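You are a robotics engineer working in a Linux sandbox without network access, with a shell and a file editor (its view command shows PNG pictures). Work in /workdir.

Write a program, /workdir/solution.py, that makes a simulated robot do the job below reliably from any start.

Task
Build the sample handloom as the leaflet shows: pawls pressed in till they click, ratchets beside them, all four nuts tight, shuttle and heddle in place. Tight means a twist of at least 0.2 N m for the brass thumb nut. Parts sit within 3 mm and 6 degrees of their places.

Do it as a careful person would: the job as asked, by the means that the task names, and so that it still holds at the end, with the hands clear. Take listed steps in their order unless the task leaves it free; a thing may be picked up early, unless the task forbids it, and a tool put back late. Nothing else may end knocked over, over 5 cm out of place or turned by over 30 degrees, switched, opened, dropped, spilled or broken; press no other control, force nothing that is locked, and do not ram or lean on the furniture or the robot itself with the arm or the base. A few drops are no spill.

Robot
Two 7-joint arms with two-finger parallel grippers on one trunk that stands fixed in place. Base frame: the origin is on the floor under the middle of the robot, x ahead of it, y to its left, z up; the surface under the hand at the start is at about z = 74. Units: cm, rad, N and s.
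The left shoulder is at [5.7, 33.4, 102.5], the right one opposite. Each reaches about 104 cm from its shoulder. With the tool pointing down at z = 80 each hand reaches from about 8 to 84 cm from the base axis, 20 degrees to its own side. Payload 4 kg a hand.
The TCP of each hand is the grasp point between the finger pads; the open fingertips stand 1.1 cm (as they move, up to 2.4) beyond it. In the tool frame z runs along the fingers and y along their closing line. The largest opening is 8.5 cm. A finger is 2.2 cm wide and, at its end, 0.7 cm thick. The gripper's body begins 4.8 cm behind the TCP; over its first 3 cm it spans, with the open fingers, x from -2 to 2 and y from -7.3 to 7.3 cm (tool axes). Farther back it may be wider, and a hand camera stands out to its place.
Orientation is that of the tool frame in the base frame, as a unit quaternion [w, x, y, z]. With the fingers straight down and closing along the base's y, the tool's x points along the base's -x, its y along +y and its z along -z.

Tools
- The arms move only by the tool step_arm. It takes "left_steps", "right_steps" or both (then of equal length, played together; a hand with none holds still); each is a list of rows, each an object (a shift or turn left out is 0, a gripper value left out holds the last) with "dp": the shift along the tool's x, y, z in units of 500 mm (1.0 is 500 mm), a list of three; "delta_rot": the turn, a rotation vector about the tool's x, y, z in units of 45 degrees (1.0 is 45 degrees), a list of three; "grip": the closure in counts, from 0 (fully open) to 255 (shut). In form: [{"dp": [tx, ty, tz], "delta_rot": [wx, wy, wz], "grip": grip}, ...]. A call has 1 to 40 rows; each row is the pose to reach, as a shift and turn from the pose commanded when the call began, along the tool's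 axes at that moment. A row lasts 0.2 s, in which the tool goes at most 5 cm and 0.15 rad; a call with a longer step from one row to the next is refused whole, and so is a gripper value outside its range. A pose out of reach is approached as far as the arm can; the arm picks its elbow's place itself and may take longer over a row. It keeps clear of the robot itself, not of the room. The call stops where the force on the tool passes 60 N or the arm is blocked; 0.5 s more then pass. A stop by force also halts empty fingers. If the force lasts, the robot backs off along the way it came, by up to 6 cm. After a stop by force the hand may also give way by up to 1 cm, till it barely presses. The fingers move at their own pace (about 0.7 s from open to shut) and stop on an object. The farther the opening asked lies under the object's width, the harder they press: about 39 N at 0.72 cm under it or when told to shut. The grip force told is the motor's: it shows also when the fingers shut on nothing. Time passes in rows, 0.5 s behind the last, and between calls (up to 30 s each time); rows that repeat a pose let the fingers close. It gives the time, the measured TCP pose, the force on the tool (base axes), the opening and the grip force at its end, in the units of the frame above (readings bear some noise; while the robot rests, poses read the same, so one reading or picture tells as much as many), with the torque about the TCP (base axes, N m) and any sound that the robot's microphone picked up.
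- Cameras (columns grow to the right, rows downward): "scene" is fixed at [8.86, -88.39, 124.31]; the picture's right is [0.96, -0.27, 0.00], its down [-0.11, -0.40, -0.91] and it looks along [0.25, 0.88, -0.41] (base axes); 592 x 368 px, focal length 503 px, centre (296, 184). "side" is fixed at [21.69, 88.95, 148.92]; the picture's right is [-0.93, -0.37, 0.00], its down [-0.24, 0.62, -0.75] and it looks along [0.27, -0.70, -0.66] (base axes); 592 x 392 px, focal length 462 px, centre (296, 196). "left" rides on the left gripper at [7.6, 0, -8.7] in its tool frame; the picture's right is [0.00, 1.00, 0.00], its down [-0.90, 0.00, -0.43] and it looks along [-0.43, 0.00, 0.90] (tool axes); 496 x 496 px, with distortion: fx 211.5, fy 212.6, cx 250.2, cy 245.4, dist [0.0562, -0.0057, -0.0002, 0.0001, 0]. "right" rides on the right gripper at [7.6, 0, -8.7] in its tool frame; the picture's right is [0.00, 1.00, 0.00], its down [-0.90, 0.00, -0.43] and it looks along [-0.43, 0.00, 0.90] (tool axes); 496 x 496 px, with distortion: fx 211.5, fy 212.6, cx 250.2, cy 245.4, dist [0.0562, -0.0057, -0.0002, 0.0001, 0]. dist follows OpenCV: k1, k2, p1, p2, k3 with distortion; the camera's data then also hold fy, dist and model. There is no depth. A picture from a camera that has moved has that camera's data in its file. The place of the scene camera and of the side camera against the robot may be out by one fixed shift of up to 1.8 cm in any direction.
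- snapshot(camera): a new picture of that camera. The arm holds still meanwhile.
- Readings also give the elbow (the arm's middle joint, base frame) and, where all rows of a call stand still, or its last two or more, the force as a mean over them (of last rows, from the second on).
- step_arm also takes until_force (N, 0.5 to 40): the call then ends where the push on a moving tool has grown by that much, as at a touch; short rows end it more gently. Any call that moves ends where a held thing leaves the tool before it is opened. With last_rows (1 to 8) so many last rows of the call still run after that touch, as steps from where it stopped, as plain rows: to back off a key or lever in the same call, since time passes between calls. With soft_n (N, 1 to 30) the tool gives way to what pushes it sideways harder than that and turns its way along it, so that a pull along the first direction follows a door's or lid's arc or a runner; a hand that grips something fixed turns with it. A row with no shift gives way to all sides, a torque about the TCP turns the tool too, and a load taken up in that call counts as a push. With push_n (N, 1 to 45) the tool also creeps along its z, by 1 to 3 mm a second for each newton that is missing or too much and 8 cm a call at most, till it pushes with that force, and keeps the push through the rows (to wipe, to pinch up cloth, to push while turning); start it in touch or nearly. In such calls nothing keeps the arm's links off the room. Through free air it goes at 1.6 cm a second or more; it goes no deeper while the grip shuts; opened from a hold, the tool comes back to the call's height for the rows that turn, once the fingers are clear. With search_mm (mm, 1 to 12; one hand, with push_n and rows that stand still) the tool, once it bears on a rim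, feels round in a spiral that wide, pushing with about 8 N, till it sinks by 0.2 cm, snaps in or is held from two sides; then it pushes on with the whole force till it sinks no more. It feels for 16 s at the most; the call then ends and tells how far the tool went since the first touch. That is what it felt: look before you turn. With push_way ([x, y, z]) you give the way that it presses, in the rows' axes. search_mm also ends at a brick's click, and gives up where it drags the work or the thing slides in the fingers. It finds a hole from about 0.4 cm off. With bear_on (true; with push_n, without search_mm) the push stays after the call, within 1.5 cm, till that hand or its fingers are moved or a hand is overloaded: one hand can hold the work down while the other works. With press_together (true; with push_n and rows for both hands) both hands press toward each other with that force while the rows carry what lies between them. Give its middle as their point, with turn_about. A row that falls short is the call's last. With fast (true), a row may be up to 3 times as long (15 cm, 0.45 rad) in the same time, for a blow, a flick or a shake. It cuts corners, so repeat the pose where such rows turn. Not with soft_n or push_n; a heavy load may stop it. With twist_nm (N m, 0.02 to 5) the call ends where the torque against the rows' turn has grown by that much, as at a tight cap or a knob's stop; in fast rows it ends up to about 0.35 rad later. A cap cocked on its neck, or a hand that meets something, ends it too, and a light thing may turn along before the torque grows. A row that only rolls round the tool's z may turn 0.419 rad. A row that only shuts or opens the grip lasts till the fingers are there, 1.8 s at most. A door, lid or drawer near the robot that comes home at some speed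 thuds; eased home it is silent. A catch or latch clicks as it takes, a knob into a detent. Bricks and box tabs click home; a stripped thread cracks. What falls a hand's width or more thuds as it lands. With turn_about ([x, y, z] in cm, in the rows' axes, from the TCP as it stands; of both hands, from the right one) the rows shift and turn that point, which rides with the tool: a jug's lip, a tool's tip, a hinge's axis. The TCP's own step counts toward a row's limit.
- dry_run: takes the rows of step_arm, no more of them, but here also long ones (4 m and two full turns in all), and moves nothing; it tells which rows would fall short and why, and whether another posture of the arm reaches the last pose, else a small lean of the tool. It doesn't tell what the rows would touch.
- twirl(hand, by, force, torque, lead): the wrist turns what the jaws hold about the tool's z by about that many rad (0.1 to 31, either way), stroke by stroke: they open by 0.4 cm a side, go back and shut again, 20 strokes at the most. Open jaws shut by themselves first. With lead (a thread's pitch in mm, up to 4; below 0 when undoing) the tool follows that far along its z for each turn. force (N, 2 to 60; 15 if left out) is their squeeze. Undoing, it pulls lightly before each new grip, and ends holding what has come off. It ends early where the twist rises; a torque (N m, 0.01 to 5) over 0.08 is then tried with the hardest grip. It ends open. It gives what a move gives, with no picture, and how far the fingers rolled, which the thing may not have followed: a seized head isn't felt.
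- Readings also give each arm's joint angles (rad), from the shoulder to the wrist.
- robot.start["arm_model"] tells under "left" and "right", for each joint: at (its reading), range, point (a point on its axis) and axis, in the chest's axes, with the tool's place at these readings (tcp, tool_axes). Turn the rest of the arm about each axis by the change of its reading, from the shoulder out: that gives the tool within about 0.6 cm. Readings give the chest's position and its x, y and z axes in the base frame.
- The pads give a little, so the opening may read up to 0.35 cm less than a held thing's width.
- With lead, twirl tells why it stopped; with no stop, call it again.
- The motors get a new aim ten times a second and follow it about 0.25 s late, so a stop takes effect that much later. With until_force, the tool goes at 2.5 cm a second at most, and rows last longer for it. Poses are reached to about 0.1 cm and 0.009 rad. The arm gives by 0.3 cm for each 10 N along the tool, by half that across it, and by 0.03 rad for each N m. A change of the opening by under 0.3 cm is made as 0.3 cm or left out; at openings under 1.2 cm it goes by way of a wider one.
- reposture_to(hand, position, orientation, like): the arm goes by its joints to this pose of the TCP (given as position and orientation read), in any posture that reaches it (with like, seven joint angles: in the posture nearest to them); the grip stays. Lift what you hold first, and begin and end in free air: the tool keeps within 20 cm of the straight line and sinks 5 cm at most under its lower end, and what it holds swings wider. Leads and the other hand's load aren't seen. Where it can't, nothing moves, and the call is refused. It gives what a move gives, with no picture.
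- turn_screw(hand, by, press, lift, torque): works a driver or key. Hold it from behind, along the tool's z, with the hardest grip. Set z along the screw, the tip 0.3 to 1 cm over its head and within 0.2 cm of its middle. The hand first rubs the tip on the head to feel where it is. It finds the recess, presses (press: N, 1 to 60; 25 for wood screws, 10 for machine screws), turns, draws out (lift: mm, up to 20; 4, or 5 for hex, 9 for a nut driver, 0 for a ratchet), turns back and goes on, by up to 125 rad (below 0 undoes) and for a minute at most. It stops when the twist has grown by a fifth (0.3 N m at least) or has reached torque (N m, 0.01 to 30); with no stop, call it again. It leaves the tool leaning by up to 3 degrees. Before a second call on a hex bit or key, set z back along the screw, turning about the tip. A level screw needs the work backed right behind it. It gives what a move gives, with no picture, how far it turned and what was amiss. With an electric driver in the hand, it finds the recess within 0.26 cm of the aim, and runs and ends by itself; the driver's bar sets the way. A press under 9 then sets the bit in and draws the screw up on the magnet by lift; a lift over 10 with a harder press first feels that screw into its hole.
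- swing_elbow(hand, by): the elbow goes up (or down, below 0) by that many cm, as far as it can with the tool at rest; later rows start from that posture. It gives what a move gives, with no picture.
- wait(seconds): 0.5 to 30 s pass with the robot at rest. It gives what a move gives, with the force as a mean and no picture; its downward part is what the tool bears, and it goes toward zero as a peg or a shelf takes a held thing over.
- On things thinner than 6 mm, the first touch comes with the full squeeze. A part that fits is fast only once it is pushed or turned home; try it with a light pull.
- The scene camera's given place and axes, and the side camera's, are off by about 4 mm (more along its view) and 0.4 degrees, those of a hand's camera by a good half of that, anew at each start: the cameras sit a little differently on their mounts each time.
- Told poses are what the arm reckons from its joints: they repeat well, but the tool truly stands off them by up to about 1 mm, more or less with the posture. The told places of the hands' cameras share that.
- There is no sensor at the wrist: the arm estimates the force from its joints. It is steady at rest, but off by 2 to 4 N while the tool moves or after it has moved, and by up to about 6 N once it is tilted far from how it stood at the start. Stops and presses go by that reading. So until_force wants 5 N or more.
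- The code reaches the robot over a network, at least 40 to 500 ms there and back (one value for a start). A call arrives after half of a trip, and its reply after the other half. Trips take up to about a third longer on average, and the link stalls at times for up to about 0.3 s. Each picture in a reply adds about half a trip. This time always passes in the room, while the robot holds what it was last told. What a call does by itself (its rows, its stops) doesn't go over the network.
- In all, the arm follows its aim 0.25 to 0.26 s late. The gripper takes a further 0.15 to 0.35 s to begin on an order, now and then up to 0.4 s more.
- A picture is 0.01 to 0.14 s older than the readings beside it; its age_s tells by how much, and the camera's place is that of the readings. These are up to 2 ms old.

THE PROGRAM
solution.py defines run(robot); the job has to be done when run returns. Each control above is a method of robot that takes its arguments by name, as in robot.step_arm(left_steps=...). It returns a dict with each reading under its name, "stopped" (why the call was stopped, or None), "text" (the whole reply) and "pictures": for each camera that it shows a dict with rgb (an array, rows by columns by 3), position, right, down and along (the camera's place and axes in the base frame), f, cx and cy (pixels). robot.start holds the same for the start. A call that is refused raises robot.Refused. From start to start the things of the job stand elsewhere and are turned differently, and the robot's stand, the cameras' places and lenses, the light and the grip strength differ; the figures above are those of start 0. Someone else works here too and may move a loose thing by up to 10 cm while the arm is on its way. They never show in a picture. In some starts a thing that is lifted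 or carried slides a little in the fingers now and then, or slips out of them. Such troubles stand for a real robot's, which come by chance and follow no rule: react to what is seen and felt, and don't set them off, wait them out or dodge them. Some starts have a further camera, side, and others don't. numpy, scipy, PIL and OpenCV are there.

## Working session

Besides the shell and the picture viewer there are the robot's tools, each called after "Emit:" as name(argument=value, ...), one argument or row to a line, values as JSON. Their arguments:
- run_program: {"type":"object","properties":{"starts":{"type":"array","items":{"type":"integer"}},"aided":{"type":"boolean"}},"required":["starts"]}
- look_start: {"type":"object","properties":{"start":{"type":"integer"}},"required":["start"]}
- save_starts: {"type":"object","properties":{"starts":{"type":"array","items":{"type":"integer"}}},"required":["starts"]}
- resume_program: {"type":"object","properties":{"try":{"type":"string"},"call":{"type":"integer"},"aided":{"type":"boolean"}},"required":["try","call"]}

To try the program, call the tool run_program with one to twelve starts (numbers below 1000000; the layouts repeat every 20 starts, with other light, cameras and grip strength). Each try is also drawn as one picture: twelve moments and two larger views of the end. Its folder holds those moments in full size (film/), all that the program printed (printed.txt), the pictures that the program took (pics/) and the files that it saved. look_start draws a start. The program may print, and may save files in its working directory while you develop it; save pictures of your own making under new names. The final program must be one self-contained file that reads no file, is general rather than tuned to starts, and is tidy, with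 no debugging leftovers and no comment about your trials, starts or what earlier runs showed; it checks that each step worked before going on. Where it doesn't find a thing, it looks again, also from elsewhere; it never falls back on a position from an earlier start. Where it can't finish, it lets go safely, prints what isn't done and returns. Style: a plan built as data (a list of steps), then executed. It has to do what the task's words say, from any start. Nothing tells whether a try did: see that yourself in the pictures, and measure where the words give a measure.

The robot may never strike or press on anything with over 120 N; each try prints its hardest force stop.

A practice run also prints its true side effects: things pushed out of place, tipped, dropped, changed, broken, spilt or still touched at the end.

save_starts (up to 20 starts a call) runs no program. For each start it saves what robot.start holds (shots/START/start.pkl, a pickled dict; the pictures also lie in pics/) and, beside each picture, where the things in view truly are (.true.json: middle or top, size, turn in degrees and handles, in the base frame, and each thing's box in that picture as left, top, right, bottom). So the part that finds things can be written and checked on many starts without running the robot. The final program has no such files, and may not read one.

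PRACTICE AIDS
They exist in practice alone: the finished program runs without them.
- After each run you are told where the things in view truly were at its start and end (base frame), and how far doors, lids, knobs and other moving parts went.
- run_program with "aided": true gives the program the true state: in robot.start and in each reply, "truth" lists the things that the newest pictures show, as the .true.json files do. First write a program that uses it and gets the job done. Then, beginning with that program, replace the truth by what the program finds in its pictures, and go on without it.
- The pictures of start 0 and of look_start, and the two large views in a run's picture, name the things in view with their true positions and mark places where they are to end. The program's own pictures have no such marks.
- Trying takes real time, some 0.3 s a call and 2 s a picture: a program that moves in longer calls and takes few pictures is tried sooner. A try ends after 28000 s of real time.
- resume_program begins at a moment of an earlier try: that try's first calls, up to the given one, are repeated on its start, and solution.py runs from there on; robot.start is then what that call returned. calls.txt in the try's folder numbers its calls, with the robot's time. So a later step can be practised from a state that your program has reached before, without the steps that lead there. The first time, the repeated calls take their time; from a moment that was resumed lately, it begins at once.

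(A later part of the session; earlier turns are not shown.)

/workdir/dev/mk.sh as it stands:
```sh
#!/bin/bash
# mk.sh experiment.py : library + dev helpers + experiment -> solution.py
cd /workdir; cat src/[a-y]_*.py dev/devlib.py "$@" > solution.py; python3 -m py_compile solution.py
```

```bash
cd /workdir; cat src/a_geom.py src/b_kit.py src/c_vision.py
```

```text
"""Builds the sample handloom from its kit with two arms and their hand cameras.

Lengths are in cm, angles in degrees unless named otherwise; a pose is a 4 x 4 matrix.
"""
import copy
import functools
import itertools
from dataclasses import dataclass, field

import cv2
import numpy as np
from scipy import ndimage
from scipy.spatial.transform import Rotation

# ---------------------------------------------------------------- poses and solids

X, Y, Z = np.eye(3)
norm = np.linalg.norm
inv = np.linalg.inv


def unit(v):
    return v / np.maximum(norm(v, axis=-1, keepdims=True), 1e-9)


def shift(*xyz):
    T = np.eye(4)
    T[:3, 3] = np.ravel(xyz)
    return T


def spin(rotvec):
    T = np.eye(4)
    T[:3, :3] = cv2.Rodrigues(np.asarray(rotvec, float))[0]
    return T


def turn(axis, degrees):
    return spin(np.radians(degrees) * np.asarray(axis, float))


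def frame(origin, y, z):
    """The pose with this origin and z axis whose y axis is nearest to y."""
    T = shift(origin)
    z = unit(np.asarray(z, float))
    x = unit(np.cross(y, z))
    T[:3, :3] = np.column_stack([x, np.cross(z, x), z])
    return T


def apply(T, points):
    return np.asarray(points) @ T[:3, :3].T + T[:3, 3]


def rotvec_between(A, B):
    """The turn from A to B about A's axes, in rad."""
    return Rotation.from_matrix(A[:3, :3].T @ B[:3, :3]).as_rotvec()


def gap(A, B):
    """Distance and angle between two poses."""
    return norm(A[:3, 3] - B[:3, 3]), np.degrees(norm(rotvec_between(A, B)))


def blend(A, B, share):
    T = A @ spin(share * rotvec_between(A, B))
    T[:3, 3] = A[:3, 3] + share * (B[:3, 3] - A[:3, 3])
    return T


def nudged(T, twist):
    """T turned about its own origin (rad) and shifted, both along the room's axes."""
    out = spin(twist[:3]) @ T
    out[:3, 3] = T[:3, 3] + twist[3:]
    return out


def at_height(T, z):
    return shift(0, 0, z - T[2, 3]) @ T


def tilt_of(axis):
    return np.degrees(np.arccos(np.clip(axis[2], -1, 1)))


class Solids:
    """A union of boxes and of rods (cylinders along their own z)."""

    def __init__(self, poses=(), halves=(), is_rod=()):
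        self.poses = np.asarray(poses, float).reshape(-1, 4, 4)
        self.halves = np.asarray(halves, float).reshape(-1, 3)
        self.is_rod = np.asarray(is_rod, bool)

    def __len__(self):
        return len(self.halves)

    def __add__(self, other):
        return Solids(np.concatenate([self.poses, other.poses]), np.concatenate([self.halves, other.halves]),
                      np.concatenate([self.is_rod, other.is_rod]))

    def __getitem__(self, keep):
        return Solids(self.poses[keep], self.halves[keep], self.is_rod[keep])

    def moved(self, T):
        return Solids(T @ self.poses, self.halves, self.is_rod)

    def local(self, points):
        return (points[None] - self.poses[:, None, :3, 3]) @ self.poses[:, :3, :3]

    def distances(self, points):
        """Signed distance from each solid (rows) to each point (columns)."""
        p = np.abs(self.local(np.atleast_2d(points)))
        q = p - self.halves[:, None]
        rod = self.is_rod
        q[rod, :, 0] = np.hypot(p[rod, :, 0], p[rod, :, 1]) - self.halves[rod, :1]
        q[rod, :, 1] = -1e3
        return np.sqrt((np.maximum(q, 0) ** 2).sum(2)) + np.minimum(q.max(2), 0)

    def distance(self, points):
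        return self.distances(points).min(0, initial=1e3)

    def floors(self, wanted=True):
        """The wide flat solids that things lie on, or all the others."""
        return self[(self.halves[:, :2].min(1) > 15) == wanted]

    def near(self, point, radius):
        return self[self.distances(point)[:, 0] < radius]

    def room(self, points, extra=0.0, enough=2.5):
        """The least distance from the points to a solid, less their extra; larger ones count as enough."""
        low, high = points.min(0), points.max(0)
        reach = np.einsum("nij,nj->ni", np.abs(self.poses[:, :3, :3]), self.halves) + enough + np.max(extra)
        centres = self.poses[:, :3, 3]
        close = ((centres + reach > low) & (centres - reach < high)).all(1)
        if not close.any():
            return enough
        inside = ((points > (centres - reach)[close].min(0)) & (points < (centres + reach)[close].max(0))).all(1)
        return (self[close].distance(points[inside]) - (extra + np.zeros(len(points)))[inside]).min(initial=enough)

    def hides(self, points, eye, slack=0.03):
        """Which points a solid hides from the eye."""
        eyes = self.local(eye[None])[:, 0]
        along = (self.poses[:, :3, 3] - eye) @ unit(points - eye).T
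        i, j = np.nonzero(along ** 2 > (eyes ** 2 - (self.halves + 0.2) ** 2).sum(1)[:, None])
        o = np.einsum("ni,nij->jn", points[j] - self.poses[i, :3, 3], self.poses[i, :3, :3])
        d, half = eyes[i].T - o, self.halves[i].T - slack
        d[np.abs(d) < 1e-9] = 1e-9
        a, b = (-half - o) / d, (half - o) / d
        enter, leave = np.minimum(a, b).max(0, initial=0), np.maximum(a, b).min(0, initial=1)
        nearest = np.clip(-(o * d)[:2].sum(0) / (d * d)[:2].sum(0), enter, leave)
        hit = (enter < leave) & (~self.is_rod[i] | (norm((o + nearest * d)[:2], axis=0) < half[0]))
        return np.bincount(j[hit], minlength=len(points)) > 0

    def skin(self, step):
        """Points on the outside, about a step apart."""
        out = []
        for T, half, rod in zip(self.poses, self.halves, self.is_rod):
            axes = [np.linspace(-h, h, int(np.ceil(2 * h / step)) + 1) for h in half]
            p = np.stack(np.meshgrid(*axes), -1).reshape(-1, 3)
            p = p[(np.abs(p) > half - 1e-6).any(1)]
            if rod:
                p[:, :2] = unit(p[:, :2]) * np.abs(p[:, :2]).max(1, keepdims=True)
            out.append(apply(T, p))
        out = np.concatenate(out)
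        return out[self.distance(out) > -0.05]


def union(items):
    return sum(items, Solids())


def span(extent):
    return np.array([-extent, extent] if np.isscalar(extent) else sorted(extent), float)


def box(x, y, z):
    """A box from its extents, each a pair of limits or a half width."""
    limits = np.array([span(x), span(y), span(z)])
    return Solids(shift(limits.mean(1)), np.diff(limits)[:, 0] / 2, [False])


def rod(axis, extent, radius, through=(0, 0, 0)):
    low, high = span(extent)
    T = frame(np.add(through, axis * (low + high) / 2), np.roll(axis, -1), axis)
    return Solids(T, [radius, radius, (high - low) / 2], [True])


def bar(a, b, half_x, half_y):
    """A box from point a to point b, both in a plane of constant x."""
    a, b = np.array(a, float), np.array(b, float)
    return Solids(frame((a + b) / 2, np.cross(b - a, X), b - a), [half_x, half_y, norm(b - a) / 2], [False])


def circle(T, radius, step):
    angle = np.linspace(0, 2 * np.pi, max(12, int(2 * np.pi * radius / step)), endpoint=False)
    c, s, o = np.cos(angle), np.sin(angle), np.zeros_like(angle)
    return apply(T, radius * np.c_[c, s, o]), np.c_[-s, c, o] @ T[:3, :3].T


def ring(quarter, z, step):
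    """Points and tangents of a level outline that is the same in all four quarters, from the corners of one."""
    points, tangents = [], []
    for signs in itertools.product((-1, 1), repeat=2):
        corners = np.c_[np.multiply(quarter, signs), np.full(len(quarter), z)]
        for a, b in zip(corners, corners[1:]):
            count = max(3, round(norm(b - a) / step))
            points.append(a + np.outer((np.arange(count) + 0.5) / count, b - a))
            tangents.append(np.tile(unit(b - a), (count, 1)))
    return np.concatenate(points), np.concatenate(tangents)


class Shape:
    """A rigid thing: its solids and points on its edges, which are those of the solids and holes unless given."""

    def __init__(self, solids, holes=(), step=0.35, edges=None):
        self.solids, self.step = solids, step
        self.skin = solids.skin(0.6)
        self.size = norm(self.skin, axis=1).max()
        extents = np.ptp(self.skin, axis=0)
        self.long_axis = np.eye(3)[extents.argmax()] * (extents.max() > max(20, 2 * np.median(extents)))
        found = edges or [self._edges_of(i) for i in range(len(solids))]
        found += [circle(shift(centre), radius, 0.2) for centre, radius in holes]
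        self.points, self.tangents = (np.concatenate(column) for column in zip(*found))

    @staticmethod
    def joined(members):
        """One shape from several, each given with its pose."""
        whole = copy.copy(members[0][0])
        whole.solids = union(shape.solids.moved(T) for shape, T in members)
        whole.points = np.concatenate([apply(T, shape.points) for shape, T in members])
        whole.tangents = np.concatenate([shape.tangents @ T[:3, :3].T for shape, T in members])
        return whole

    def slides(self):
        """Shifts along a long shape, which its long edges hardly show."""
        return [shift(step * self.long_axis) for step in (-1.8, -0.9, 0.9, 1.8) if self.long_axis.any()]

    def _edges_of(self, i):
        T, half = self.solids.poses[i], self.solids.halves[i]
        if self.solids.is_rod[i]:
            ends = [circle(T @ shift(0, 0, side * half[2]), half[0], self.step) for side in (-1, 1)]
            return [np.concatenate(column) for column in zip(*ends)]
        points, tangents = [], []
        for a, sb, sc in itertools.product(range(3), (-1, 1), (-1, 1)):
            b, c = (a + 1) % 3, (a + 2) % 3
            count = max(1, round(2 * half[a] / self.step))
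            p = np.zeros((count, 3))
            p[:, a] = half[a] * ((2 * np.arange(count) + 1) / count - 1)
            p[:, b], p[:, c] = sb * half[b], sc * half[c]
            p = apply(T, p)
            filled = sum(self.solids.distance(p + 0.01 * (u * T[:3, b] + v * T[:3, c])) < 0
                         for u, v in itertools.product((-1, 1), repeat=2))
            p = p[filled % 2 == 1]
            points.append(p)
            tangents.append(np.tile(T[:3, a], (len(p), 1)))
        return np.concatenate(points), np.concatenate(tangents)

    def outline(self, eye):
        """Edge points and their tangents that show from the eye, in the shape's frame."""
        points, tangents = [self.points], [self.tangents]
        rods = self.solids[self.solids.is_rod]
        for T, (radius, _, half), e in zip(rods.poses, rods.halves, rods.local(eye[None])[:, 0]):
            count = max(1, round(2 * half / self.step))
            z = half * ((2 * np.arange(count) + 1) / count - 1)
            spread = np.arccos(min(1, radius / max(norm(e[:2]), 1e-6)))
            for angle in np.arctan2(e[1], e[0]) + np.array([-spread, spread]):
                points.append(apply(T, np.outer(z, Z) + radius * np.array([np.cos(angle), np.sin(angle), 0])))
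                tangents.append(np.tile(T[:3, 2], (count, 1)))
        points, tangents = np.concatenate(points), np.concatenate(tangents)
        shows = ~self.solids.hides(points, eye, 0.01)
        return points[shows], tangents[shows]


# ---------------------------------------------------------------- the kit and the hand

TABLE_Z = 74.0
STUD_X, STUD_Y, STUD_TOP = 7.2, 11.5, 8.2
SOCKET_X, SOCKET_Y = 7.06, -14.15
AXLE_X, SHUTTLE_X = 10.0, -3.8
BASE_THICK, BOARD_THICK = 1.6, 0.8
BASE_Z = TABLE_Z + BOARD_THICK + BASE_THICK
SIDES = (-1, 1)


def make_base():
    z = (-BASE_THICK, 0)
    socket = (SOCKET_Y - 0.63, SOCKET_Y + 0.63)
    solids = box(12.5, (8.5, 13.2), z) + box(12.5, (-8.5, socket[1]), z) + box(12.5, (socket[0], -15.65), z)
    solids += box(SOCKET_X - 0.63, socket, z)
    for s in SIDES:
        solids += box((7 * s, 12.5 * s), 8.5, z) + box(((SOCKET_X + 0.63) * s, 12.5 * s), socket, z)
        solids += union(rod(Z, (0, STUD_TOP), 0.3, (s * STUD_X, t * STUD_Y, 0)) for t in SIDES)
    return Shape(solids, step=0.6)


def make_cheek():
    solids = box(12.2, 1, (-2.5, 1.0))
    for s in SIDES:
        for x0, x1, top in ((1.25, 2.35, 2.5), (2.35, 5.27, 1.9), (5.27, 9.37, 2.5), (9.37, 10.63, 1.65), (10.63, 12.2, 2.5)):
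            solids += box((s * x0, s * x1), 1, (1.0, top))
        solids += box(1.25, (0.57 * s, s), (1.0, 2.5))
    return Shape(solids, [((s * STUD_X, 0, 2.5), 0.36) for s in SIDES], step=0.5)


def make_beam():
    sections = (((13.45, 12.8), 1.08), ((12.8, -13.3), 0.59), (10.4, 1.25), (8.6, 1.53),
                ((-13.3, -14.5), 2.1), ((-14.5, -16.35), 1.42))
    return Shape(union(rod(Y, extent, radius) for extent, radius in sections), step=0.5)


def make_bearing():
    solids = box(2.9, 1, (-0.4, 0.7)) + box((-2.9, 0.3), 1, (-0.7, -0.4)) + box((1.7, 2.9), 1, (-0.7, -0.4))
    return Shape(solids, [((-1.8, 0, 0.7 * s), 0.36) for s in SIDES])


def make_post():
    solids = box(1.15, 0.45, (-2.7, -1.4)) + box(1.8, 1, (-1.4, -0.3)) + box(1.8, (0.55, 1), (-0.3, 2.7))
    return Shape(solids + union(box((0.68 * s, 1.8 * s), (-1, 0.55), (-0.3, 2.7)) for s in SIDES))


def make_heddle():
    solids = union(box(0.6, 11.95, (3.0 * s, 4.4 * s)) + box(0.6, (10.15 * s, 11.95 * s), 3.0) for s in SIDES)
    return Shape(solids, step=0.6)


def make_shuttle():
    stick, yarn = ((1.3, 0), (1.3, 13.2), (0.6, 13.2), (0, 12.72)), ((1.08, 0), (1.08, 8.3), (0.72, 10), (0, 10))
    edges = [ring(quarter, s * z, 0.7) for quarter, z in ((stick, 0.22), (yarn, 0.3)) for s in SIDES]
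    return Shape(box(1.3, 13.2, 0.22) + box(0.7, 9, 0.55), edges=edges)


BASE, CHEEK, BEAM, BEARING = make_base(), make_cheek(), make_beam(), make_bearing()
POST, HEDDLE, SHUTTLE = make_post(), make_heddle(), make_shuttle()
PAWL = Shape(box(0.6, 0.6, 3.0))
NUT = Shape(rod(Z, 0.8, 1.3), [((0, 0, 0.8 * s), 0.33) for s in SIDES], step=0.25)

# The tray that the kit comes on and what stands round it, from the middle of the base's top as it is laid out.
TABLE = box(90, 120, (-12, TABLE_Z - BASE_Z))
BOARD = box((-20.85, 14.05), (-45.75, 42.25), (TABLE_Z - BASE_Z, -BASE_THICK))
HOLDERS = union(box(half_x, half_y, (-BASE_THICK, top)).moved(shift(x, y, 0)) for x, y, half_x, half_y, top in (
    (10, 33.7, 2.25, 1.2, 0), (10, 39.2, 2.25, 1.2, 0), (-17, -6.8, 1.3, 1.3, 0), (-17, -12.8, 1.3, 1.3, 0),
    (0, 27.2, 7, 0.35, 0), (0, 29.2, 7, 0.35, 0), (-11.3, -35.8, 0.5, 1.75, -0.3), (11.3, -35.8, 0.5, 1.75, -0.3),
    (-16.3, -21.2, 0.5, 1.6, 0.9), (6.7, -21.2, 0.5, 1.6, 0.9), (-16.3, -28.9, 0.5, 1.6, 0.9), (6.7, -28.9, 0.5, 1.6, 0.9)))
LEAFLET = box((0, 16), (-24.5, 18.5), (-2, 31)).moved(shift(15.3, 0, -2.2) @ turn(Y, 29.4)) + box((24, 48), (-24.5, 18.5), (-3, 10))
RAGS = box((8, 29), (46, 68), (-3, 0.6)) + box((10, 29), (-49.5, -68), (-3, 0))


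def finger_tip(opening):
    """How far the fingertips stand beyond the TCP."""
    return np.sqrt(5.75 ** 2 - (opening / 2 - 0.57) ** 2) - 3.3


def pads(opening):
    tip = finger_tip(opening)
    return union(box(1.1, (s * opening / 2, s * (opening / 2 + 0.75)), (tip - 3.8, tip)) for s in SIDES)


def links(opening):
    """The links that carry the pads, in the tool's frame."""
    tip, pad = finger_tip(opening), opening / 2
    knuckle = np.interp(opening, (0, 4, 8.5), (-6.4, -7.3, -8.8))
    out = Solids()
    for s in SIDES:
        joint = (0, s * (pad + 2.55), tip - 5.1)
        out += bar((0, s * (pad + 0.6), tip - 3.6), joint, 1.4, 0.55)
        out += bar((0, s * (pad + 0.75), tip - 4.1), (0, s * 1.3, -7.8), 1.95, 0.6)
        out += bar(joint, (0, s * 6.1, knuckle), 1.4, 0.55)
    return out


PALM = box(3.0, 3.8, (-6.3, -9)) + box(1.4, 6.7, (-7.5, -9.5)) + rod(Z, (-8, -14), 3.8)
WRIST = (rod(Z, (-14, -34), 4.7) + box((3.5, 10.3), 1.8, (-7.8, -13)) + box((4, 7.5), 4.6, (-14, -18.5))
         + box((-6, -3.5), 2.2, (-8, -13)))
BODY_SKIN = (PALM + WRIST).skin(1.6)


def gripper(opening):
    return pads(opening) + links(opening) + PALM


@functools.lru_cache(None)
def hand_skin(opening):
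    """Points on the hand, and the extra room that each wants: none at the pads, most at the wrist."""
    groups = (pads(opening).skin(0.45), 0), (links(opening).skin(0.9), 0.15), (BODY_SKIN, 0.9)
    return np.concatenate([p for p, _ in groups]), np.concatenate([np.full(len(p), extra) for p, extra in groups])


# ---------------------------------------------------------------- pictures and edge fitting

class View:
    """One picture with its camera. The mount is the camera's measured error on its bracket."""

    def __init__(self, picture, mount=None, blockers=Solids()):
        self.rgb = picture["rgb"]
        self.smooth = cv2.GaussianBlur(self.rgb.astype(np.float32), (0, 0), 0.7)
        self.told = frame(picture["position"], picture["down"], picture["along"])
        self.mount = np.eye(4) if mount is None else mount
        self.blockers, self.likelihoods = blockers, None
        self.focal = np.array([picture["f"], picture.get("fy", picture["f"])])
        self.centre = np.array([picture["cx"], picture["cy"]]) - 0.5
        self.k1, self.k2 = picture.get("dist", (0, 0))[:2]

    @property
    def pose(self):
        return self.told @ self.mount

    @property
    def eye(self):
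        return self.pose[:3, 3]

    def moved(self, T):
        view = copy.copy(self)
        view.told, view.blockers = T @ self.told, self.blockers.moved(T)
        return view

    def project(self, points):
        T = self.pose
        c = (points - T[:3, 3]) @ T[:3, :3]
        xy = c[..., :2] / np.maximum(c[..., 2:], 0.1)
        r2 = np.minimum((xy ** 2).sum(-1, keepdims=True), 4)
        return xy * (1 + self.k1 * r2 + self.k2 * r2 ** 2) * self.focal + self.centre

    def rays(self, pixels):
        xy = seen = (np.asarray(pixels, float) - self.centre) / self.focal
        for _ in range(6):
            r2 = (xy ** 2).sum(-1, keepdims=True)
            xy = seen / (1 + self.k1 * r2 + self.k2 * r2 ** 2)
        return unit(np.concatenate([xy, np.ones_like(r2)], -1) @ self.pose[:3, :3].T)

    def on_plane(self, pixels, z):
        rays = self.rays(pixels)
        return self.eye + rays * (z - self.eye[2]) / np.minimum(rays[..., 2:], -1e-3)

    def shows(self, points, others=Solids()):
        """Which points lie in the picture with nothing in front of them."""
        pixels = self.project(points)
        ok = ((pixels > 10) & (pixels < np.array(self.rgb.shape[1::-1]) - 11)).all(-1)
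        ok[ok] = ~self.blockers.hides(points[ok], self.eye, -0.15)
        ok[ok] = ~others.hides(points[ok], self.eye, 0.06)
        return ok

    def sample(self, pixels, image=None):
        image = self.smooth if image is None else image
        flat = np.float32(pixels).reshape(-1, 2)
        padded = np.concatenate([flat, np.zeros((-len(flat) % 256 + 256, 2), np.float32)]).reshape(-1, 256, 2)
        values = cv2.remap(image, padded, None, cv2.INTER_LINEAR, borderMode=cv2.BORDER_CONSTANT)
        return values.reshape(-1, *image.shape[2:])[:len(flat)].reshape(pixels.shape[:-1] + image.shape[2:])


@dataclass
class Edges:
    """A shape's edge points in one picture, and the nearest edge of the picture across each."""
    points: np.ndarray
    pixels: np.ndarray
    slopes: np.ndarray
    misses: np.ndarray
    strengths: np.ndarray


def match_edges(view, shape, T, others, reach):
    points, tangents = shape.outline(apply(inv(T), view.eye))
    points, tangents = apply(T, points), tangents @ T[:3, :3].T
    keep = norm(np.cross(tangents, unit(points - view.eye)), axis=1) > 0.25
    keep[keep] = view.shows(points[keep], others)
    points, tangents = points[keep], tangents[keep]
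    pixels = view.project(points)
    along = unit(view.project(points + 0.01 * tangents) - pixels)
    across = along[:, ::-1] * (1, -1)
    slopes = np.stack([((view.project(points + 0.01 * axis) - pixels) * across).sum(1) for axis in (X, Y, Z)], 1) * 100
    offsets = np.arange(-reach - 1.5, reach + 1.6, 0.5)
    line = pixels[:, None] + offsets[:, None] * across[:, None]
    profile = sum(view.sample(line + side * along[:, None]) for side in (-1.2, 0, 1.2)) / 3
    change = norm(profile[:, 2:] - profile[:, :-2], axis=2)
    contrast = change / (20 + profile[:, 1:-1].mean(2))
    peak = (change[:, 1:-1] >= change[:, :-2]) & (change[:, 1:-1] > change[:, 2:])
    merit = peak * np.sqrt(np.minimum(contrast[:, 1:-1], 0.3)) * np.exp(-0.5 * (offsets[2:-2] / reach * 1.3) ** 2)
    rows, best = np.arange(len(points)), merit.argmax(1) + 1
    a, b, c = (change[rows, best + k] for k in (-1, 0, 1))
    fine = np.clip(0.25 * (a - c) / np.minimum(a - 2 * b + c, -1e-6), -0.25, 0.25)
    strengths = np.clip((contrast[rows, best] - 0.025) / 0.06, 0, 1) * (merit.max(1) > 0)
    return Edges(points, pixels, slopes, offsets[best + 1] + fine, strengths)


def trust(edges, reach):
    return edges.strengths / (1 + (edges.misses / (0.1 * reach ** 2 + 0.3)) ** 2) ** 2


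def leeway(turn_deg, shift_cm, T=np.eye(4)):
    """The weight that holds a fit near its first guess, from spreads about and along T's axes."""
    weights = np.zeros((6, 6))
    for at, spread in ((0, np.radians(turn_deg)), (3, shift_cm)):
        weights[at:at + 3, at:at + 3] = T[:3, :3] @ np.diag(np.ones(3) / np.square(spread)) @ T[:3, :3].T
    return weights


FREE = leeway(30, 2)
ON_BASE_LEVEL = leeway((0.002, 0.002, 5), (1, 1, 0.002))
EDGE_NOISE = 1.0


@dataclass
class Fit:
    pose: np.ndarray
    support: float
    count: int
    merit: float = 0.0


def twist_between(A, B):
    return np.r_[A[:3, :3] @ rotvec_between(A, B), B[:3, 3] - A[:3, 3]]


def fit_pose(views, shape, guess, others=Solids(), hold=FREE, reaches=(6, 4, 3, 2, 2), start=None):
    """Moves the shape from the guess till its edges lie on those of the pictures."""
    T = guess if start is None else start
    for reach in reaches:
        normal, pull = hold.copy(), -hold @ twist_between(guess, T)
        for view in views:
            edges = match_edges(view, shape, T, others, reach)
            rows = np.c_[np.cross(edges.points - T[:3, 3], edges.slopes), edges.slopes]
            weighted = rows.T * trust(edges, reach) / EDGE_NOISE ** 2
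            normal += weighted @ rows
            pull += weighted @ edges.misses
        T = nudged(T, np.linalg.solve(normal, pull))
    return rate_pose(views, shape, T, others)


def rate_pose(views, shape, T, others=Solids()):
    """The share of the shape's edge points that lie on edges of the pictures.

    Of a long shape, the few edges that fix it lengthwise count as much as all the others.
    """
    found = [match_edges(view, shape, T, others, 2) for view in views]
    hits = np.concatenate([edges.strengths * np.exp(-0.5 * (edges.misses / 0.8) ** 2) for edges in found])
    support = hits.sum() / (len(hits) + 3)
    if shape.long_axis.any():
        across = (unit(np.concatenate([edges.slopes for edges in found])) @ T[:3, :3] @ shape.long_axis) ** 2
        support = (support + hits @ across / (across.sum() + 2)) / 2
    return Fit(T, support, len(hits))


def fit_mount(views, shape, T, others, height_spread):
    """Finds a hand camera's error on its bracket from pictures of one level thing. Returns its pose."""
    first, hold = T, np.zeros((12, 12))
    hold[:6, :6], hold[6:, 6:] = leeway((0.03, 0.03, 20), (3, 3, height_spread)), leeway(0.15, 0.1)
    mount = views[0].mount
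    for reach in (8, 8, 6, 5, 4, 3, 2, 2, 2, 2):
        normal, pull = hold.copy(), -hold @ np.r_[twist_between(first, T), twist_between(np.eye(4), mount)]
        for view in views:
            edges = match_edges(view, shape, T, others, reach)
            axes = view.told[:3, :3]
            rows = np.c_[np.cross(edges.points - T[:3, 3], edges.slopes), edges.slopes,
                         -np.cross(edges.points - view.eye, edges.slopes) @ axes, -edges.slopes @ axes]
            weighted = rows.T * trust(edges, reach) / EDGE_NOISE ** 2
            normal += weighted @ rows
            pull += weighted @ edges.misses
        step = np.linalg.solve(normal, pull)
        T = nudged(T, step[:6])
        mount[:] = nudged(mount, step[6:])
    return T
```

```bash
cd /workdir; cat src/d_arm.py src/e_kinds.py src/f_find.py; cat dev/devlib.py dev/res.sh dev/st.py dev/ins.py
```

```text
# ---------------------------------------------------------------- arms

class Trouble(Exception):
    """A step did not go as meant."""


class Slipped(Trouble):
    """A part has left the fingers before its time."""


class Unfinished(Exception):
    """The job cannot go on."""


DOWN = turn(Y, 180)
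CAMERA = shift(7.574, 0, -8.765) @ turn(Z, 90) @ turn(X, -25.48)
WRIST_POINT = (0, 0, -30.95)
WIDE = 8.5


class Kinematics:
    """One arm's joints, from the model that the robot gives."""

    def __init__(self, model, chest, side):
        self.zero, self.limits = np.array(model["at"]), np.array(model["range"])
        self.points = apply(chest, model["point"])
        self.axes = unit(np.array(model["axis"])) @ chest[:3, :3].T
        self.tool = chest @ frame(model["tcp"], *model["tool_axes"][1:])
        self.side, self.shoulder = side, self.points[1]

    def forward(self, q):
        """The tool's pose and the points and axes of the joints."""
        R, p, points, axes = np.eye(3), np.zeros(3), [], []
        for point, axis, angle in zip(self.points, self.axes, q - self.zero):
            points.append(R @ point + p)
            axes.append(R @ axis)
            R = R @ cv2.Rodrigues(axis * angle)[0]
            p = points[-1] - R @ point
        T = shift(p)
        T[:3, :3] = R
        return T @ self.tool, np.array(points), np.array(axes)

    def solve(self, T, q, rounds=30, elbow=None):
        """The joints nearest to q that reach T, with the third joint held at elbow if that is given."""
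        q = np.array(q, float)
        free = np.ones(7)
        if elbow is not None:
            q[2], free[2] = elbow, 0
        for _ in range(rounds):
            now, points, axes = self.forward(q)
            error = np.r_[now[:3, :3] @ cv2.Rodrigues(now[:3, :3].T @ T[:3, :3])[0][:, 0], (T - now)[:3, 3] / 30]
            if norm(error) < 2e-3:
                return q
            J = np.r_[axes.T, np.cross(axes, now[:3, 3] - points).T / 30] * free
            step = J.T @ np.linalg.solve(J @ J.T + 1e-3 * np.eye(6), error)
            q += step * min(1, 0.6 / norm(step))
            q[3] = max(q[3], 0.1)
        return None

    def margin(self, q):
        """How far the joints are from their limits and from a stretched arm, in rad."""
        return -1 if q is None else min((q - self.limits[:, 0]).min(), (self.limits[:, 1] - q).min(), q[3] - 0.12)

    def spans(self, T):
        """Whether the arm is long enough for a tool pose, and the hand then clear of the other shoulder."""
        ends = apply(T, (WRIST_POINT, (0, 0, 0)))
        apart = norm((ends - self.shoulder * (1, -1, 1))[:, :2], axis=1).min()
        return 26 < norm(ends[0] - self.shoulder) < 73.2 and apart > 30

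    def posture(self, T, wanted=0.15):
        """Easy joint angles for a tool pose, elbow up and a little out; None if it is out of reach."""
        if not self.spans(T):
            return None
        wrist = apply(T, WRIST_POINT) - self.shoulder
        bearing = np.arctan2(wrist[1], wrist[0]) * -self.side
        for elbow in (-0.6, -1.1, 0.0, -1.6):
            q = self.solve(T, (bearing - 0.1, 0.8, elbow, 1.4, 0.4, 1.2, 0.0), elbow=elbow)
            if q is not None:
                q = (q + np.pi) % (2 * np.pi) - np.pi
                if self.margin(q) > wanted:
                    return q
        return None

    def track(self, poses, q):
        """The joints at the end of a path and the least margin on the way."""
        least = 9
        for T in poses:
            q = self.solve(T, q, 10)
            least = min(least, self.margin(q))
            if q is None:
                break
        return q, least


def between(A, B, step_cm, step_deg=7.5):
    """Poses from just after A up to B."""
    distance, angle = gap(A, B)
    count = max(1, int(np.ceil(max(distance / step_cm, angle / step_deg))))
    return [blend(A, B, k / count) for k in range(1, count + 1)]


def lean_of(T):
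    """The least turn that takes a tool from straight down to the way it points, as a rotation vector."""
    return unit(np.cross(-Z, T[:3, 2])) * np.radians(tilt_of(-T[:3, 2]))


class Hand:
    """One arm with its gripper and camera, and the latest readings of them."""

    def __init__(self, robot, name):
        self.robot, self.name, self.side = robot, name, 1 if name == "left" else -1
        start = robot.start
        chest = frame(start["chest position"], *start["chest axes"][1:])
        self.arm = Kinematics(start["arm_model"][name], chest, self.side)
        self.mount = np.eye(4)
        self.offsets, self.bias, self.clicked = [np.zeros(3)], np.zeros(3), False
        self.read(start)

    def read(self, reply):
        """Takes a reply's readings. The position is brought into line with the camera's told place."""
        w, x, y, z = reply[self.name + "_orientation"]
        self.told = shift(reply[self.name + "_position"]) @ spin(Rotation.from_quat([x, y, z, w]).as_rotvec())
        self.pose = shift(np.median(self.offsets[-12:], axis=0) + self.bias) @ self.told
        self.joints = np.array(reply[self.name + "_joint angles"])
        self.opening = reply[self.name + "_grip_width"]
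        self.force = np.array(reply[self.name + "_wrist_force"])
        self.clicked |= any(sound in reply.get("text", "").partition("heard")[2] for sound in ("snap", "click"))
        self.reply = reply

    def look(self):
        view = View(self.robot.snapshot(camera=self.name)["pictures"][self.name], self.mount)
        self.offsets.append((view.told @ inv(CAMERA) - self.told)[:3, 3])
        view.told[:3, 3] += self.bias
        self.pose = view.told @ inv(CAMERA)
        view.blockers = gripper(self.opening).moved(self.pose)
        return view

    def correct(self, step, views):
        """Shifts this arm's reckoning of the room, also in the pictures that it has taken."""
        self.bias = self.bias + step
        for T in [self.pose] + [view.told for view in views]:
            T[:3, 3] += step

    def call(self, control, **arguments):
        try:
            self.read(getattr(self.robot, control)(**arguments))
        except self.robot.Refused as refusal:
            raise Trouble(f"the {self.name} arm refuses a move ({refusal})") from refusal
        return self.reply

    def play(self, poses, opening=None, **options):
        """Takes the tool through the poses, one a row. Returns why it was stopped, or None."""
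        for first in range(0, len(poses), 40):
            rows = [{"dp": list(apply(inv(self.pose), T[:3, 3]) / 50),
                     "delta_rot": list(rotvec_between(self.pose, T) / (np.pi / 4))} for T in poses[first:first + 40]]
            if opening is not None:
                rows[0]["grip"] = int(np.clip(round(255 * (1 - opening / WIDE)), 0, 255))
            self.call("step_arm", **{self.name + "_steps": rows}, **options)
            if self.reply["stopped"] or gap(self.pose, poses[first:first + 40][-1])[0] > 0.8:
                return self.reply["stopped"] or "fell short"
        return None

    def move(self, T, step_cm=4.0, **options):
        return self.play(between(self.pose, T, step_cm), **options)

    def lift(self, rise):
        return self.move(shift(0, 0, rise) @ self.pose, 1.0)

    def draw_back(self, distance):
        return self.move(self.pose @ shift(0, 0, -distance), 1.5)

    def stay(self, rows=1, opening=None, **options):
        return self.play([self.pose] * rows, opening, **options)

    def grip(self, opening):
        self.stay(1, opening)

    def press(self, force, rows=5, **options):
        """Pushes straight down with a force, whichever way the tool points."""
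        self.stay(rows, push_n=force, push_way=list(-self.pose[2, :3]), **options)

    def reposture(self, T, joints):
        x, y, z, w = Rotation.from_matrix(T[:3, :3]).as_quat()
        self.call("reposture_to", hand=self.name, position=list(T[:3, 3]), orientation=[w, x, y, z], like=list(joints))

    def crossing(self, start, goal, joints):
        """A path round the shoulder to the goal, turning the way that the wrist allows."""
        hub = self.arm.shoulder[:2]
        a, b = (complex(*(T[:2, 3] - hub)) for T in (start, goal))
        sweep = np.angle(b / a)
        change = goal[:3, :3] @ start[:3, :3].T
        yaw = np.arctan2(change[1, 0] - change[0, 1], change[0, 0] + change[1, 1])
        by_joints = -self.side * (joints - self.joints)[[0, 2, 4, 6]] @ (1, -0.7, 0.7, 1)
        yaw += 2 * np.pi * round((by_joints - yaw) / (2 * np.pi))
        lean, final = (spin(lean_of(T)) for T in (start, goal))
        level, aim = inv(lean) @ start, inv(final) @ goal
        rest = (spin(-yaw * Z) @ aim @ inv(level))[:2, 0]
        yaw += np.arctan2(rest[1], rest[0])
        length = np.hypot(abs(abs(b) - abs(a)) + abs(sweep) * max(abs(a), abs(b)), goal[2, 3] - start[2, 3])
        count = int(max(length / 4, (abs(yaw) + norm(rotvec_between(lean, final))) / 0.13)) + 1
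        path = []
        for share in np.arange(1, count + 1) / count:
            T = blend(lean, final, share) @ spin(share * yaw * Z) @ level
            point = (abs(a) + share * (abs(b) - abs(a))) * np.exp(1j * (np.angle(a) + share * sweep))
            T[:3, 3] = hub[0] + point.real, hub[1] + point.imag, start[2, 3] + share * (goal[2, 3] - start[2, 3])
            path.append(T)
        return path


# ---------------------------------------------------------------- the kinds of part

@dataclass
class Hold:
    """A way to take a part: the point between the pads, the line they close on, how far the tips may pass it."""
    point: tuple
    axis: np.ndarray
    width: float
    bites: tuple
    cost: float = 0.0


@dataclass(eq=False)
class Kind:
    """Twins are the turns that leave a part as it was, flips those that only leave it looking much the same.

    Rests are the ways it may lie, the right way up first. The core is what has the materials' colours.
    The entry is how far over its seat it first meets the loom.
    """
    name: str
    shape: Shape
    materials: dict
    twins: list
    flips: list
    rests: list
    holds: list
    entry: float = 0.0
    core: Solids = None

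    def __post_init__(self):
        core = self.core or self.shape.solids
        points = np.random.default_rng(0).uniform(self.shape.skin.min(0) - 1.2, self.shape.skin.max(0) + 1.2, (9000, 3))
        distance = core.distance(points)
        self.inside, self.around = points[distance < -0.1][:100], points[(distance > 0.45) & (distance < 1.1)][:160]
        self.outward = unit(np.column_stack([core.distance(self.around + 0.1 * axis) - core.distance(self.around)
                                             for axis in (X, Y, Z)]))
        self.ups = np.array([(rest @ twin)[2, :3] for rest in self.rests for twin in self.twins])
        self.small = self.shape.size < 10

    def tidied(self, T):
        """The same pose, with a round part spun so that its frame lies as level as it can."""
        if self.shape is BEAM:
            return frame(T[:3, 3], T[:3, 1], Z - T[2, 1] * T[:3, 1])
        if self.shape is NUT:
            axis = T[:3, 2] * np.copysign(1, T[2, 2])
            return frame(T[:3, 3], np.cross(Z, axis) if tilt_of(axis) > 0.5 else Y, axis)
        return T


def turns(axis, step):
    return [turn(axis, angle) for angle in range(0, 360, step)]


def either_end_up(poses):
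    return poses + [turn(X, 180) @ T for T in poses]


SAME = [np.eye(4)]
HALF_TURNS = SAME + [turn(axis, 180) for axis in (Z, X, Y)]
ANY_FACE = SAME + [turn(X, 90), turn(X, -90), turn(Y, 90), turn(Y, -90), turn(X, 180)]
DARK = {"dark wood": 1, "pale wood": 0.04}

BASES = Kind("base", BASE, {"pale wood": 1, "brass": 0.5}, SAME, HALF_TURNS[:2], SAME,
             [Hold((-9.75, 1, -0.8), X, 5.5, (0.3,))], core=BASE.solids[~BASE.solids.is_rod])
PAWLS = Kind("pawl", PAWL, {"red": 1, "orange": 0.3}, either_end_up(turns(Z, 90)), turns(Z, 30)[:3], ANY_FACE[:2],
             [Hold((0, 0, 0.4), Y, 1.2, (0.9, 0.3, -0.1)), Hold((0, 0, 1.7), Y, 1.2, (0.9, 0.3, -0.1, -0.4), 1)], 1.1)
CHEEKS = Kind("cheek", CHEEK, {"red wood": 1, "red": 0.8, "orange": 0.6, "dark wood": 0.5, "pale wood": 0.15},
              turns(Z, 180), HALF_TURNS[::2], ANY_FACE[:3],
              [Hold((0, 0, 1.5), Y, 2.0, (1.4, 0.8, 0.3)), Hold((4.6, 0, 0.5), Y, 2.0, (1.2,), 3),
               Hold((7.3, 0, 0.5), Y, 2.0, (1.2,), 6), Hold((0, 0, 0), Z, 5.0, (0.6,), 4)], 8.2)
CLOTH_BEAMS, WARP_BEAMS = (Kind(name, BEAM, {material: 1}, turns(Y, 10), HALF_TURNS[:2], SAME,
                                [Hold((0, -2, 0), X, 3.05, (0.9,))], 1.6, rod(Y, 8.6, 1.53))
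                           for name, material in (("cloth beam", "green"), ("warp beam", "cream")))
BEARINGS = Kind("bearing block", BEARING, DARK, SAME, HALF_TURNS, ANY_FACE,
                [Hold((-1.5, 0, 0), Y, 2.0, (0.35, 0, -0.3)), Hold((-2.1, 0, 0), Y, 2.0, (0.35, 0), 0.4),
                 Hold((0, 0, 0), Y, 2.0, (0.35, 0, -0.3), 1), Hold((1.6, 0, 0), Y, 2.0, (0.35, 0), 1.5),
                 Hold((0, 0, 0), X, 5.8, (0.35, 0, -0.3), 3)], 3.2)
NUTS = Kind("thumb nut", NUT, {"brass": 1}, either_end_up(turns(Z, 30)),
            SAME + [turn(axis, 50 * s) for axis in (X, Y) for s in SIDES], ANY_FACE[:2],
            [Hold((0, 0, 0), Y, 2.56, (0.3, 0, -0.3))], 1.8)
POSTS = Kind("heddle block", POST, DARK, SAME, [shift(0, 0, 0.65) @ T @ shift(0, 0, -0.65) for T in HALF_TURNS], ANY_FACE,
             [Hold((0, 0, 1.1), X, 3.6, (0.6, 0.2, -0.2)), Hold((0, 0, 1.1), Y, 2.0, (0.6, 0.2), 0.7),
              Hold((0, 0, -0.2), X, 3.6, (0.6, 0.2), 1), Hold((0, 0, 0), Z, 5.4, (0.6, 0.2), 2)], 1.3)
SHUTTLES = Kind("shuttle", SHUTTLE, {"orange": 1, "red wood": 0.5, "red": 0.5}, turns(Z, 180), SAME, SAME,
                [Hold((0, 0, 0), X, 2.6, (0.55, 0.3))], 0.6, box(0.95, 10, 0.5))
HEDDLES = Kind("heddle", HEDDLE, {"grey": 1, "cream": 1, "dark wood": 0.6, "pale wood": 0.15}, turns(Z, 180), SAME, SAME,
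               [Hold((0, 0, 3.7), X, 1.2, (0.7,))], 3.4, box(0.5, 10.15, 3))


# ---------------------------------------------------------------- finding things

# Each material against the tray's felt: mean and spread of log green, log red/green and log blue/green.
MATERIALS = {
    "felt": [((0, 0, 0), (0.3, 0.07, 0.05)), ((-0.7, -0.08, -0.03), (0.3, 0.1, 0.07))],
    "pale wood": [((1.1, -0.27, -0.46), (0.25, 0.05, 0.06)), ((0.6, -0.2, -0.52), (0.35, 0.06, 0.09))],
    "dark wood": [((0.35, -0.22, -0.27), (0.3, 0.09, 0.08)), ((-0.25, -0.12, -0.38), (0.4, 0.1, 0.11))],
    "red wood": [((0.5, 0.1, -0.7), (0.3, 0.08, 0.16)), ((-0.25, 0.12, -0.72), (0.35, 0.1, 0.17))],
    "brass": [((0.6, -0.22, -0.88), (0.45, 0.1, 0.14)), ((1.5, -0.45, -0.6), (0.25, 0.1, 0.2))],
    "cream": [((1.2, -0.39, -0.26), (0.25, 0.04, 0.04))],
    "green": [((0.7, -1.1, -0.25), (0.35, 0.12, 0.06))],
    "orange": [((0.25, 0.42, -0.9), (0.25, 0.1, 0.16))],
    "red": [((-0.3, 0.7, -0.38), (0.35, 0.16, 0.12))],
    "grey": [((-0.3, -0.45, -0.1), (0.6, 0.1, 0.08)), ((1.3, -0.48, -0.12), (0.4, 0.07, 0.07))],
}


def material_map(view, materials):
    """How likely each pixel is to show one of the materials, which come with weights."""
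    r, g, b = np.moveaxis(view.smooth, 2, 0)
    if view.likelihoods is None:
        felt = view.smooth[(b > 0.85 * g) & (r > 1.5 * g) & (r < 2.6 * g) & (g > 20)]
        felt = np.median(np.r_[felt, np.tile((90, 48, 51), (200, 1))], axis=0)
        red, green, blue = np.moveaxis(np.log((view.smooth + 8) / np.float32(felt + 8)), 2, 0)
        odds = {}
        for name, modes in MATERIALS.items():
            odds[name] = 0
            for mean, spread in modes:
                off = [(tone - m) / s for tone, m, s in zip((green, red - green, blue - green), mean, spread)]
                off[1] = np.where(r > 246, np.maximum(off[1], 0), off[1])
                odds[name] += (1 + sum(o * o for o in off) / 5) ** -4 / float(np.prod(spread) * len(modes))
        total = sum(odds.values())
        view.likelihoods = {name: np.float16(odd / total) for name, odd in odds.items()}
    return sum(weight * np.float32(view.likelihoods[name]) for name, weight in materials.items())


def placed(poses, points):
    return points @ poses[:, :3, :3].transpose(0, 2, 1) + poses[:, None, :3, 3]


class Hull:
    """The places in a region that have a kind's colours in all pictures that show them."""

    def __init__(self, kind, views, region, solids):
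        self.step = 0.4 if kind.small else 0.55
        self.low, high = np.array(region, float)
        axes = [np.arange(a, b, self.step, dtype=np.float32) for a, b in zip(self.low, high)]
        self.filled = np.zeros([len(axis) + 2 for axis in axes], np.float32)
        points = np.stack(np.meshgrid(*axes, indexing="ij"), -1).reshape(-1, 3)
        maps = [material_map(view, kind.materials) for view in views]
        votes = [np.float32((image > 0.3) - 1.5 * (view.likelihoods["felt"] > 0.9)) for view, image in zip(views, maps)]
        kept, values = [], []
        for batch in np.array_split(points, len(points) // 20000 + 1):
            batch = batch[sum(view.sample(view.project(batch), vote) for view, vote in zip(views, votes)) > 1.2]
            total, seen = np.zeros((2, len(batch)))
            for view, image in zip(views, maps):
                shows = view.shows(batch, solids)
                total += shows * np.log(0.12 + view.sample(view.project(batch), image))
                seen += shows
            value = np.clip(np.exp(total / np.maximum(seen, 1)) - 0.12, 0, 1) * seen ** 2 / (seen ** 2 + 1)
            kept.append(batch[value > 0.08])
            values.append(value[value > 0.08])
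        self.points = np.concatenate(kept)
        self.filled.flat[self.cells(self.points)] = np.concatenate(values)

    def cells(self, points):
        index = ((points - self.low) / self.step + 1.5).astype(int)
        return np.ravel_multi_index(np.moveaxis(index, -1, 0), self.filled.shape, mode="clip")

    def at(self, points):
        return self.filled.ravel()[self.cells(points)]

    def score(self, kind, poses):
        """How well the kind fills the hull in each pose, lying low, and leaves none of it at its sides."""
        inside = placed(poses, kind.inside)
        beside = np.abs(poses[:, 2, :3] @ kind.outward.T) < 0.7
        left_over = (self.at(placed(poses, kind.around)) * beside).sum(1) / beside.sum(1)
        raised = np.clip(inside[..., 2].min(1) - TABLE_Z - BOARD_THICK - 0.3, 0, 1.5)
        return self.at(inside).mean(1) - 0.8 * left_over - 0.1 * kind.small * raised

    def best_pose(self, kind, rest, chance, near=None):
        """The best score and level pose, from random tries that are improved round by round."""
        weights = np.float64(self.at(self.points)) ** 3
        if near is not None:
            weights *= np.exp(-(norm(self.points - near, axis=1) / 2) ** 2)
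        count, size = 1000 if near is not None else 3000, kind.shape.size
        poses = np.tile(rest, (count, 1, 1))
        poses[:, :3, :3] = Rotation.from_euler("z", chance.uniform(0, 7, (count, 1))).as_matrix() @ rest[:3, :3]
        poses[:, :3, 3] = (chance.choice(self.points, count, p=weights / weights.sum())
                           - np.einsum("nij,nj->ni", poses[:, :3, :3], chance.choice(kind.inside, count)))
        for keep, spread in zip((50, 30, 20, 10, 6, 3, 2), np.geomspace(0.3 * size + 0.3, 0.2, 7)):
            scores = self.score(kind, poses).reshape(count, -1)
            best = np.argsort(-scores.max(1))[:keep]
            poses = np.repeat(poses.reshape(count, -1, 4, 4)[best, scores.argmax(1)[best]], 400 // keep, axis=0)
            steps = chance.normal(0, spread, (len(poses), 4)) * chance.random((len(poses), 4)) ** 2
            steps[::400 // keep], count = 0, keep
            poses[:, :3, :3] = Rotation.from_euler("z", 1.5 * steps[:, 3:] / size).as_matrix() @ poses[:, :3, :3]
            poses[:, :3, 3] += steps[:, :3]
        scores = self.score(kind, poses)
        return scores.max(), poses[scores.argmax()]

    def erase(self, kind, pose):
        """Empties the hull round a part and for a little way over it."""
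        solids = kind.shape.solids.moved(pose)
        inside = np.min([solids.distance(self.points - lift * Z) for lift in (0, 1, 2)], axis=0) < 0.6
        self.filled.flat[self.cells(self.points[inside])] = 0
        self.points = self.points[~inside]


def clearest(views, shape, T, solids, count=5):
    """The pictures that show most of a shape."""
    skin = apply(T, shape.skin[::len(shape.skin) // 40 + 1])
    merits = np.array([view.shows(skin, solids).mean() / norm(view.eye - T[:3, 3]) for view in views])
    return [views[i] for i in np.argsort(-merits)[:count] if merits[i] >= 0.4 * merits.max()]


def levelled(kind, T):
    """The nearest pose in which the kind lies as it would on a level top, and how far off that is."""
    up = T[:3, :3] @ kind.ups[np.argmax(kind.ups @ T[2, :3])]
    return nudged(T, np.r_[unit(np.cross(up, Z)) * np.radians(tilt_of(up)), 0, 0, 0]), tilt_of(up)


def settle(kind, views, guesses, solids, filling=lambda T: 0):
    """The best fit from several guesses, their look-alike turns, and jolts of the best so far while it is poor."""
    fits, floors = [], solids.floors()

    def attempt(guess, hold=leeway(10 if kind.small else 0.5, 1), reaches=(6, 4, 3, 2)):
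        fit = fit_pose(views, kind.shape, guess, solids, hold, reaches)
        sunk = max(0, -0.3 - floors.distance(apply(fit.pose, kind.shape.skin[::7])).min())
        fit.merit = fit.support + 0.4 * filling(fit.pose) + 0.02 * (tilt_of(fit.pose[:3, 2]) < 30) - 0.5 * sunk
        fits.append(fit)
        return fit

    def best():
        return max(fits, key=lambda fit: fit.merit)

    for guess in guesses:
        attempt(guess, leeway((2, 2, 15), 1))
    jolts = [shift(0.7 * s * axis) for axis in (X, Y, Z) for s in SIDES]
    jolts += [turn(axis, 28 * s) for axis in (X, Y, Z) for s in SIDES if kind.small]
    for _ in range(5):
        before = best()
        for change in kind.flips + kind.shape.slides():
            attempt(before.pose @ change)
        if best().merit > before.merit + 0.04:
            continue
        if best().support > 0.68:
            break
        middle = best().pose
        for jolt in jolts:
            attempt(middle @ jolt)
        if best().merit < before.merit + 0.025:
            break
    level, off = levelled(kind, best().pose)
    if off < 12:
        attempt(level, leeway((0.1, 0.1, 15), 1), (4, 3, 2, 2)).merit += 0.03
    return best()


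def hunt(wanted, views, region, solids):
    """Finds parts of one colour in a region, given as its lowest and highest corner. Wanted lists their kinds."""
    hull, chance = Hull(wanted[0], views, region, solids), np.random.default_rng(len(views))
    wanted, found = list(wanted), []
    for _ in range(len(wanted) + 4):
        if not wanted or len(hull.points) < 20:
            break
        kinds = list(dict.fromkeys(wanted))
        score, pose, kind = max(((*hull.best_pose(kind, kind.rests[0], chance), kind) for kind in kinds), key=lambda o: o[0])
        if score < 0.03:
            break
        near = solids.near(pose[:3, 3], 30)
        clear, options = clearest(views, kind.shape, pose, near), []
        for other in [kind] + [other for other in kinds if other is not kind]:
            rated = [hull.best_pose(other, rest, chance, pose[:3, 3]) for rest in other.rests] if other.small else [(score, pose)]
            guesses = [T for value, T in rated if value > max(value for value, _ in rated) - 0.3]
            guesses += [shift(0, 0, TABLE_Z + 0.5 - apply(T, other.shape.skin)[:, 2].min()) @ T for T in guesses]
            options.append((other, settle(other, clear, guesses, near, lambda T: hull.score(other, T[None])[0])))
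            if DEBUG: fit = options[-1][1]; print('    ', other.name, ypr(pose), '%.2f ->' % score, ypr(fit.pose), '%.2f %.2f' % (fit.merit, fit.support), fit.count)  #dbg
            if options[-1][1].support > 0.6:
                break
        other, fit = max(options, key=lambda option: option[1].merit)
        if fit.support > 0.42 and fit.merit > fit.support + 0.04:
            kind, pose = other, fit.pose
            wanted.remove(kind)
            found.append((kind, fit))
            solids = solids + kind.shape.solids.moved(pose)
        hull.erase(kind, pose)
    return found
DEBUG=False  #dbg


import pickle, time
np.set_printoptions(precision=2,suppress=True,linewidth=170)
def ypr(T): return np.r_[T[:3,3],Rotation.from_matrix(T[:3,:3]).as_euler('ZYX',degrees=True)].round(2)
def brief(rep):
    skip=('left_','right_','chest','left joints','right joints')
    return ' | '.join(l for l in rep['text'].split('\n') if not l.startswith(skip))
def keep(view,name,**kw):
    pickle.dump(dict(rgb=cv2.imencode('.png',view.rgb)[1],told=view.told,mount=view.mount.copy(),blockers=(view.blockers.poses,view.blockers.halves,view.blockers.is_rod),**kw),open(name+'.pkl','wb'))
def down(x,y,z,yaw=0): return shift(x,y,z)@turn(Z,yaw)@DOWN
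def fmt(a):
    if isinstance(a,(float,np.floating)): return '%.2f'%a
    if isinstance(a,np.ndarray): return '['+' '.join(('%.2f'%x).rstrip('0').rstrip('.') for x in np.ravel(a)+0.0)+']'
    if isinstance(a,tuple): return '('+' '.join(fmt(x) for x in a)+')'
    return str(a)
import builtins
def DBG(*a): builtins.print(*[fmt(x) for x in a],file=open('log.txt','a'))
def print(*a):
    DBG(*a)
    if not (str(a[0]).endswith(': done') or str(a[0]).startswith(('   ','=='))): builtins.print(*a,flush=True)
#!/bin/bash
# res.sh RUN NN : build a solution.py that resumes from runs/RUN/stateNN.pkl
cd /workdir; echo "RESUME='/workdir/runs/$1/state$2.pkl'" > /tmp/res.py; dev/mk.sh dev/log.py /tmp/res.py $3; grep "== state$2" runs/$1/log.txt
exec(open('/workdir/dev/dbg.py').read())
KS={k.name:k for k in (BASES,PAWLS,CHEEKS,CLOTH_BEAMS,WARP_BEAMS,BEARINGS,NUTS,POSTS,SHUTTLES,HEDDLES)}
def state(run,i):
    d=pickle.load(open(f'/workdir/runs/{run}/state{i:02d}.pkl','rb'));b=Builder(Fake(0))
    P=lambda L:[Part(KS[n],T,h,t) for n,T,h,t in L];H={h.name:h for h in b.hands}
    b.tray,b.base,b.loose,b.built=d['tray'],d['base'],P(d['loose']),P(d['built']);b.working=[H[n] for n in d['working']];b.failed=[(H[n],T) for n,T in d['failed']]
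    for h,e in zip(b.hands,d['hands']): h.mount,h.offsets,h.bias=e['mount'],e['offsets'],e['bias'];h.arm.__dict__.update(e['arm']);h.read(e['reply'])
    b.n=d['n'][0];return b
def V(run,n): return load(f'/workdir/runs/{run}/v{n:03d}')
import sys,re,glob,os
for d in sorted(glob.glob('/workdir/runs/%s*'%sys.argv[1])):
    f=d+'/log.txt' if os.path.exists(d+'/log.txt') else d+'/printed.txt'
    cur=None
    for l in open(f):
        l=l.rstrip()
        if l.startswith('move'): cur=d[-2:]+' '+re.sub(r' (True|False).*','',l[5:])+(' *' if 'False' in l else '')
        elif cur and re.match(r'  (lowered|searched|confirm)',l):
            v=re.search(r'\[(.*?)\]',l).group(1).split();cur+=' |'+l[2]+' '+' '.join(v[:3])+(' s'+l.split(']')[1].split()[0] if l[2]=='c' else '')
        elif cur and l.endswith('done') or cur and ': ' in l[:40] and not l.startswith(' '):
            if len(sys.argv)<3 or re.search(sys.argv[2],cur): print(cur,'' if l.endswith('done') else '!! '+l[:70])
            cur=None
```

```bash
cd /workdir; dev/mk.sh dev/log.py; df -h . | tail -1; free -m; du -sh runs
```

```text
/dev/vda        252G  2.7G   79G   4% /
               total        used        free      shared  buff/cache   available
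Mem:            3984         351        3637          13         222        3633
Swap:              0           0           0
1.2G	runs
```

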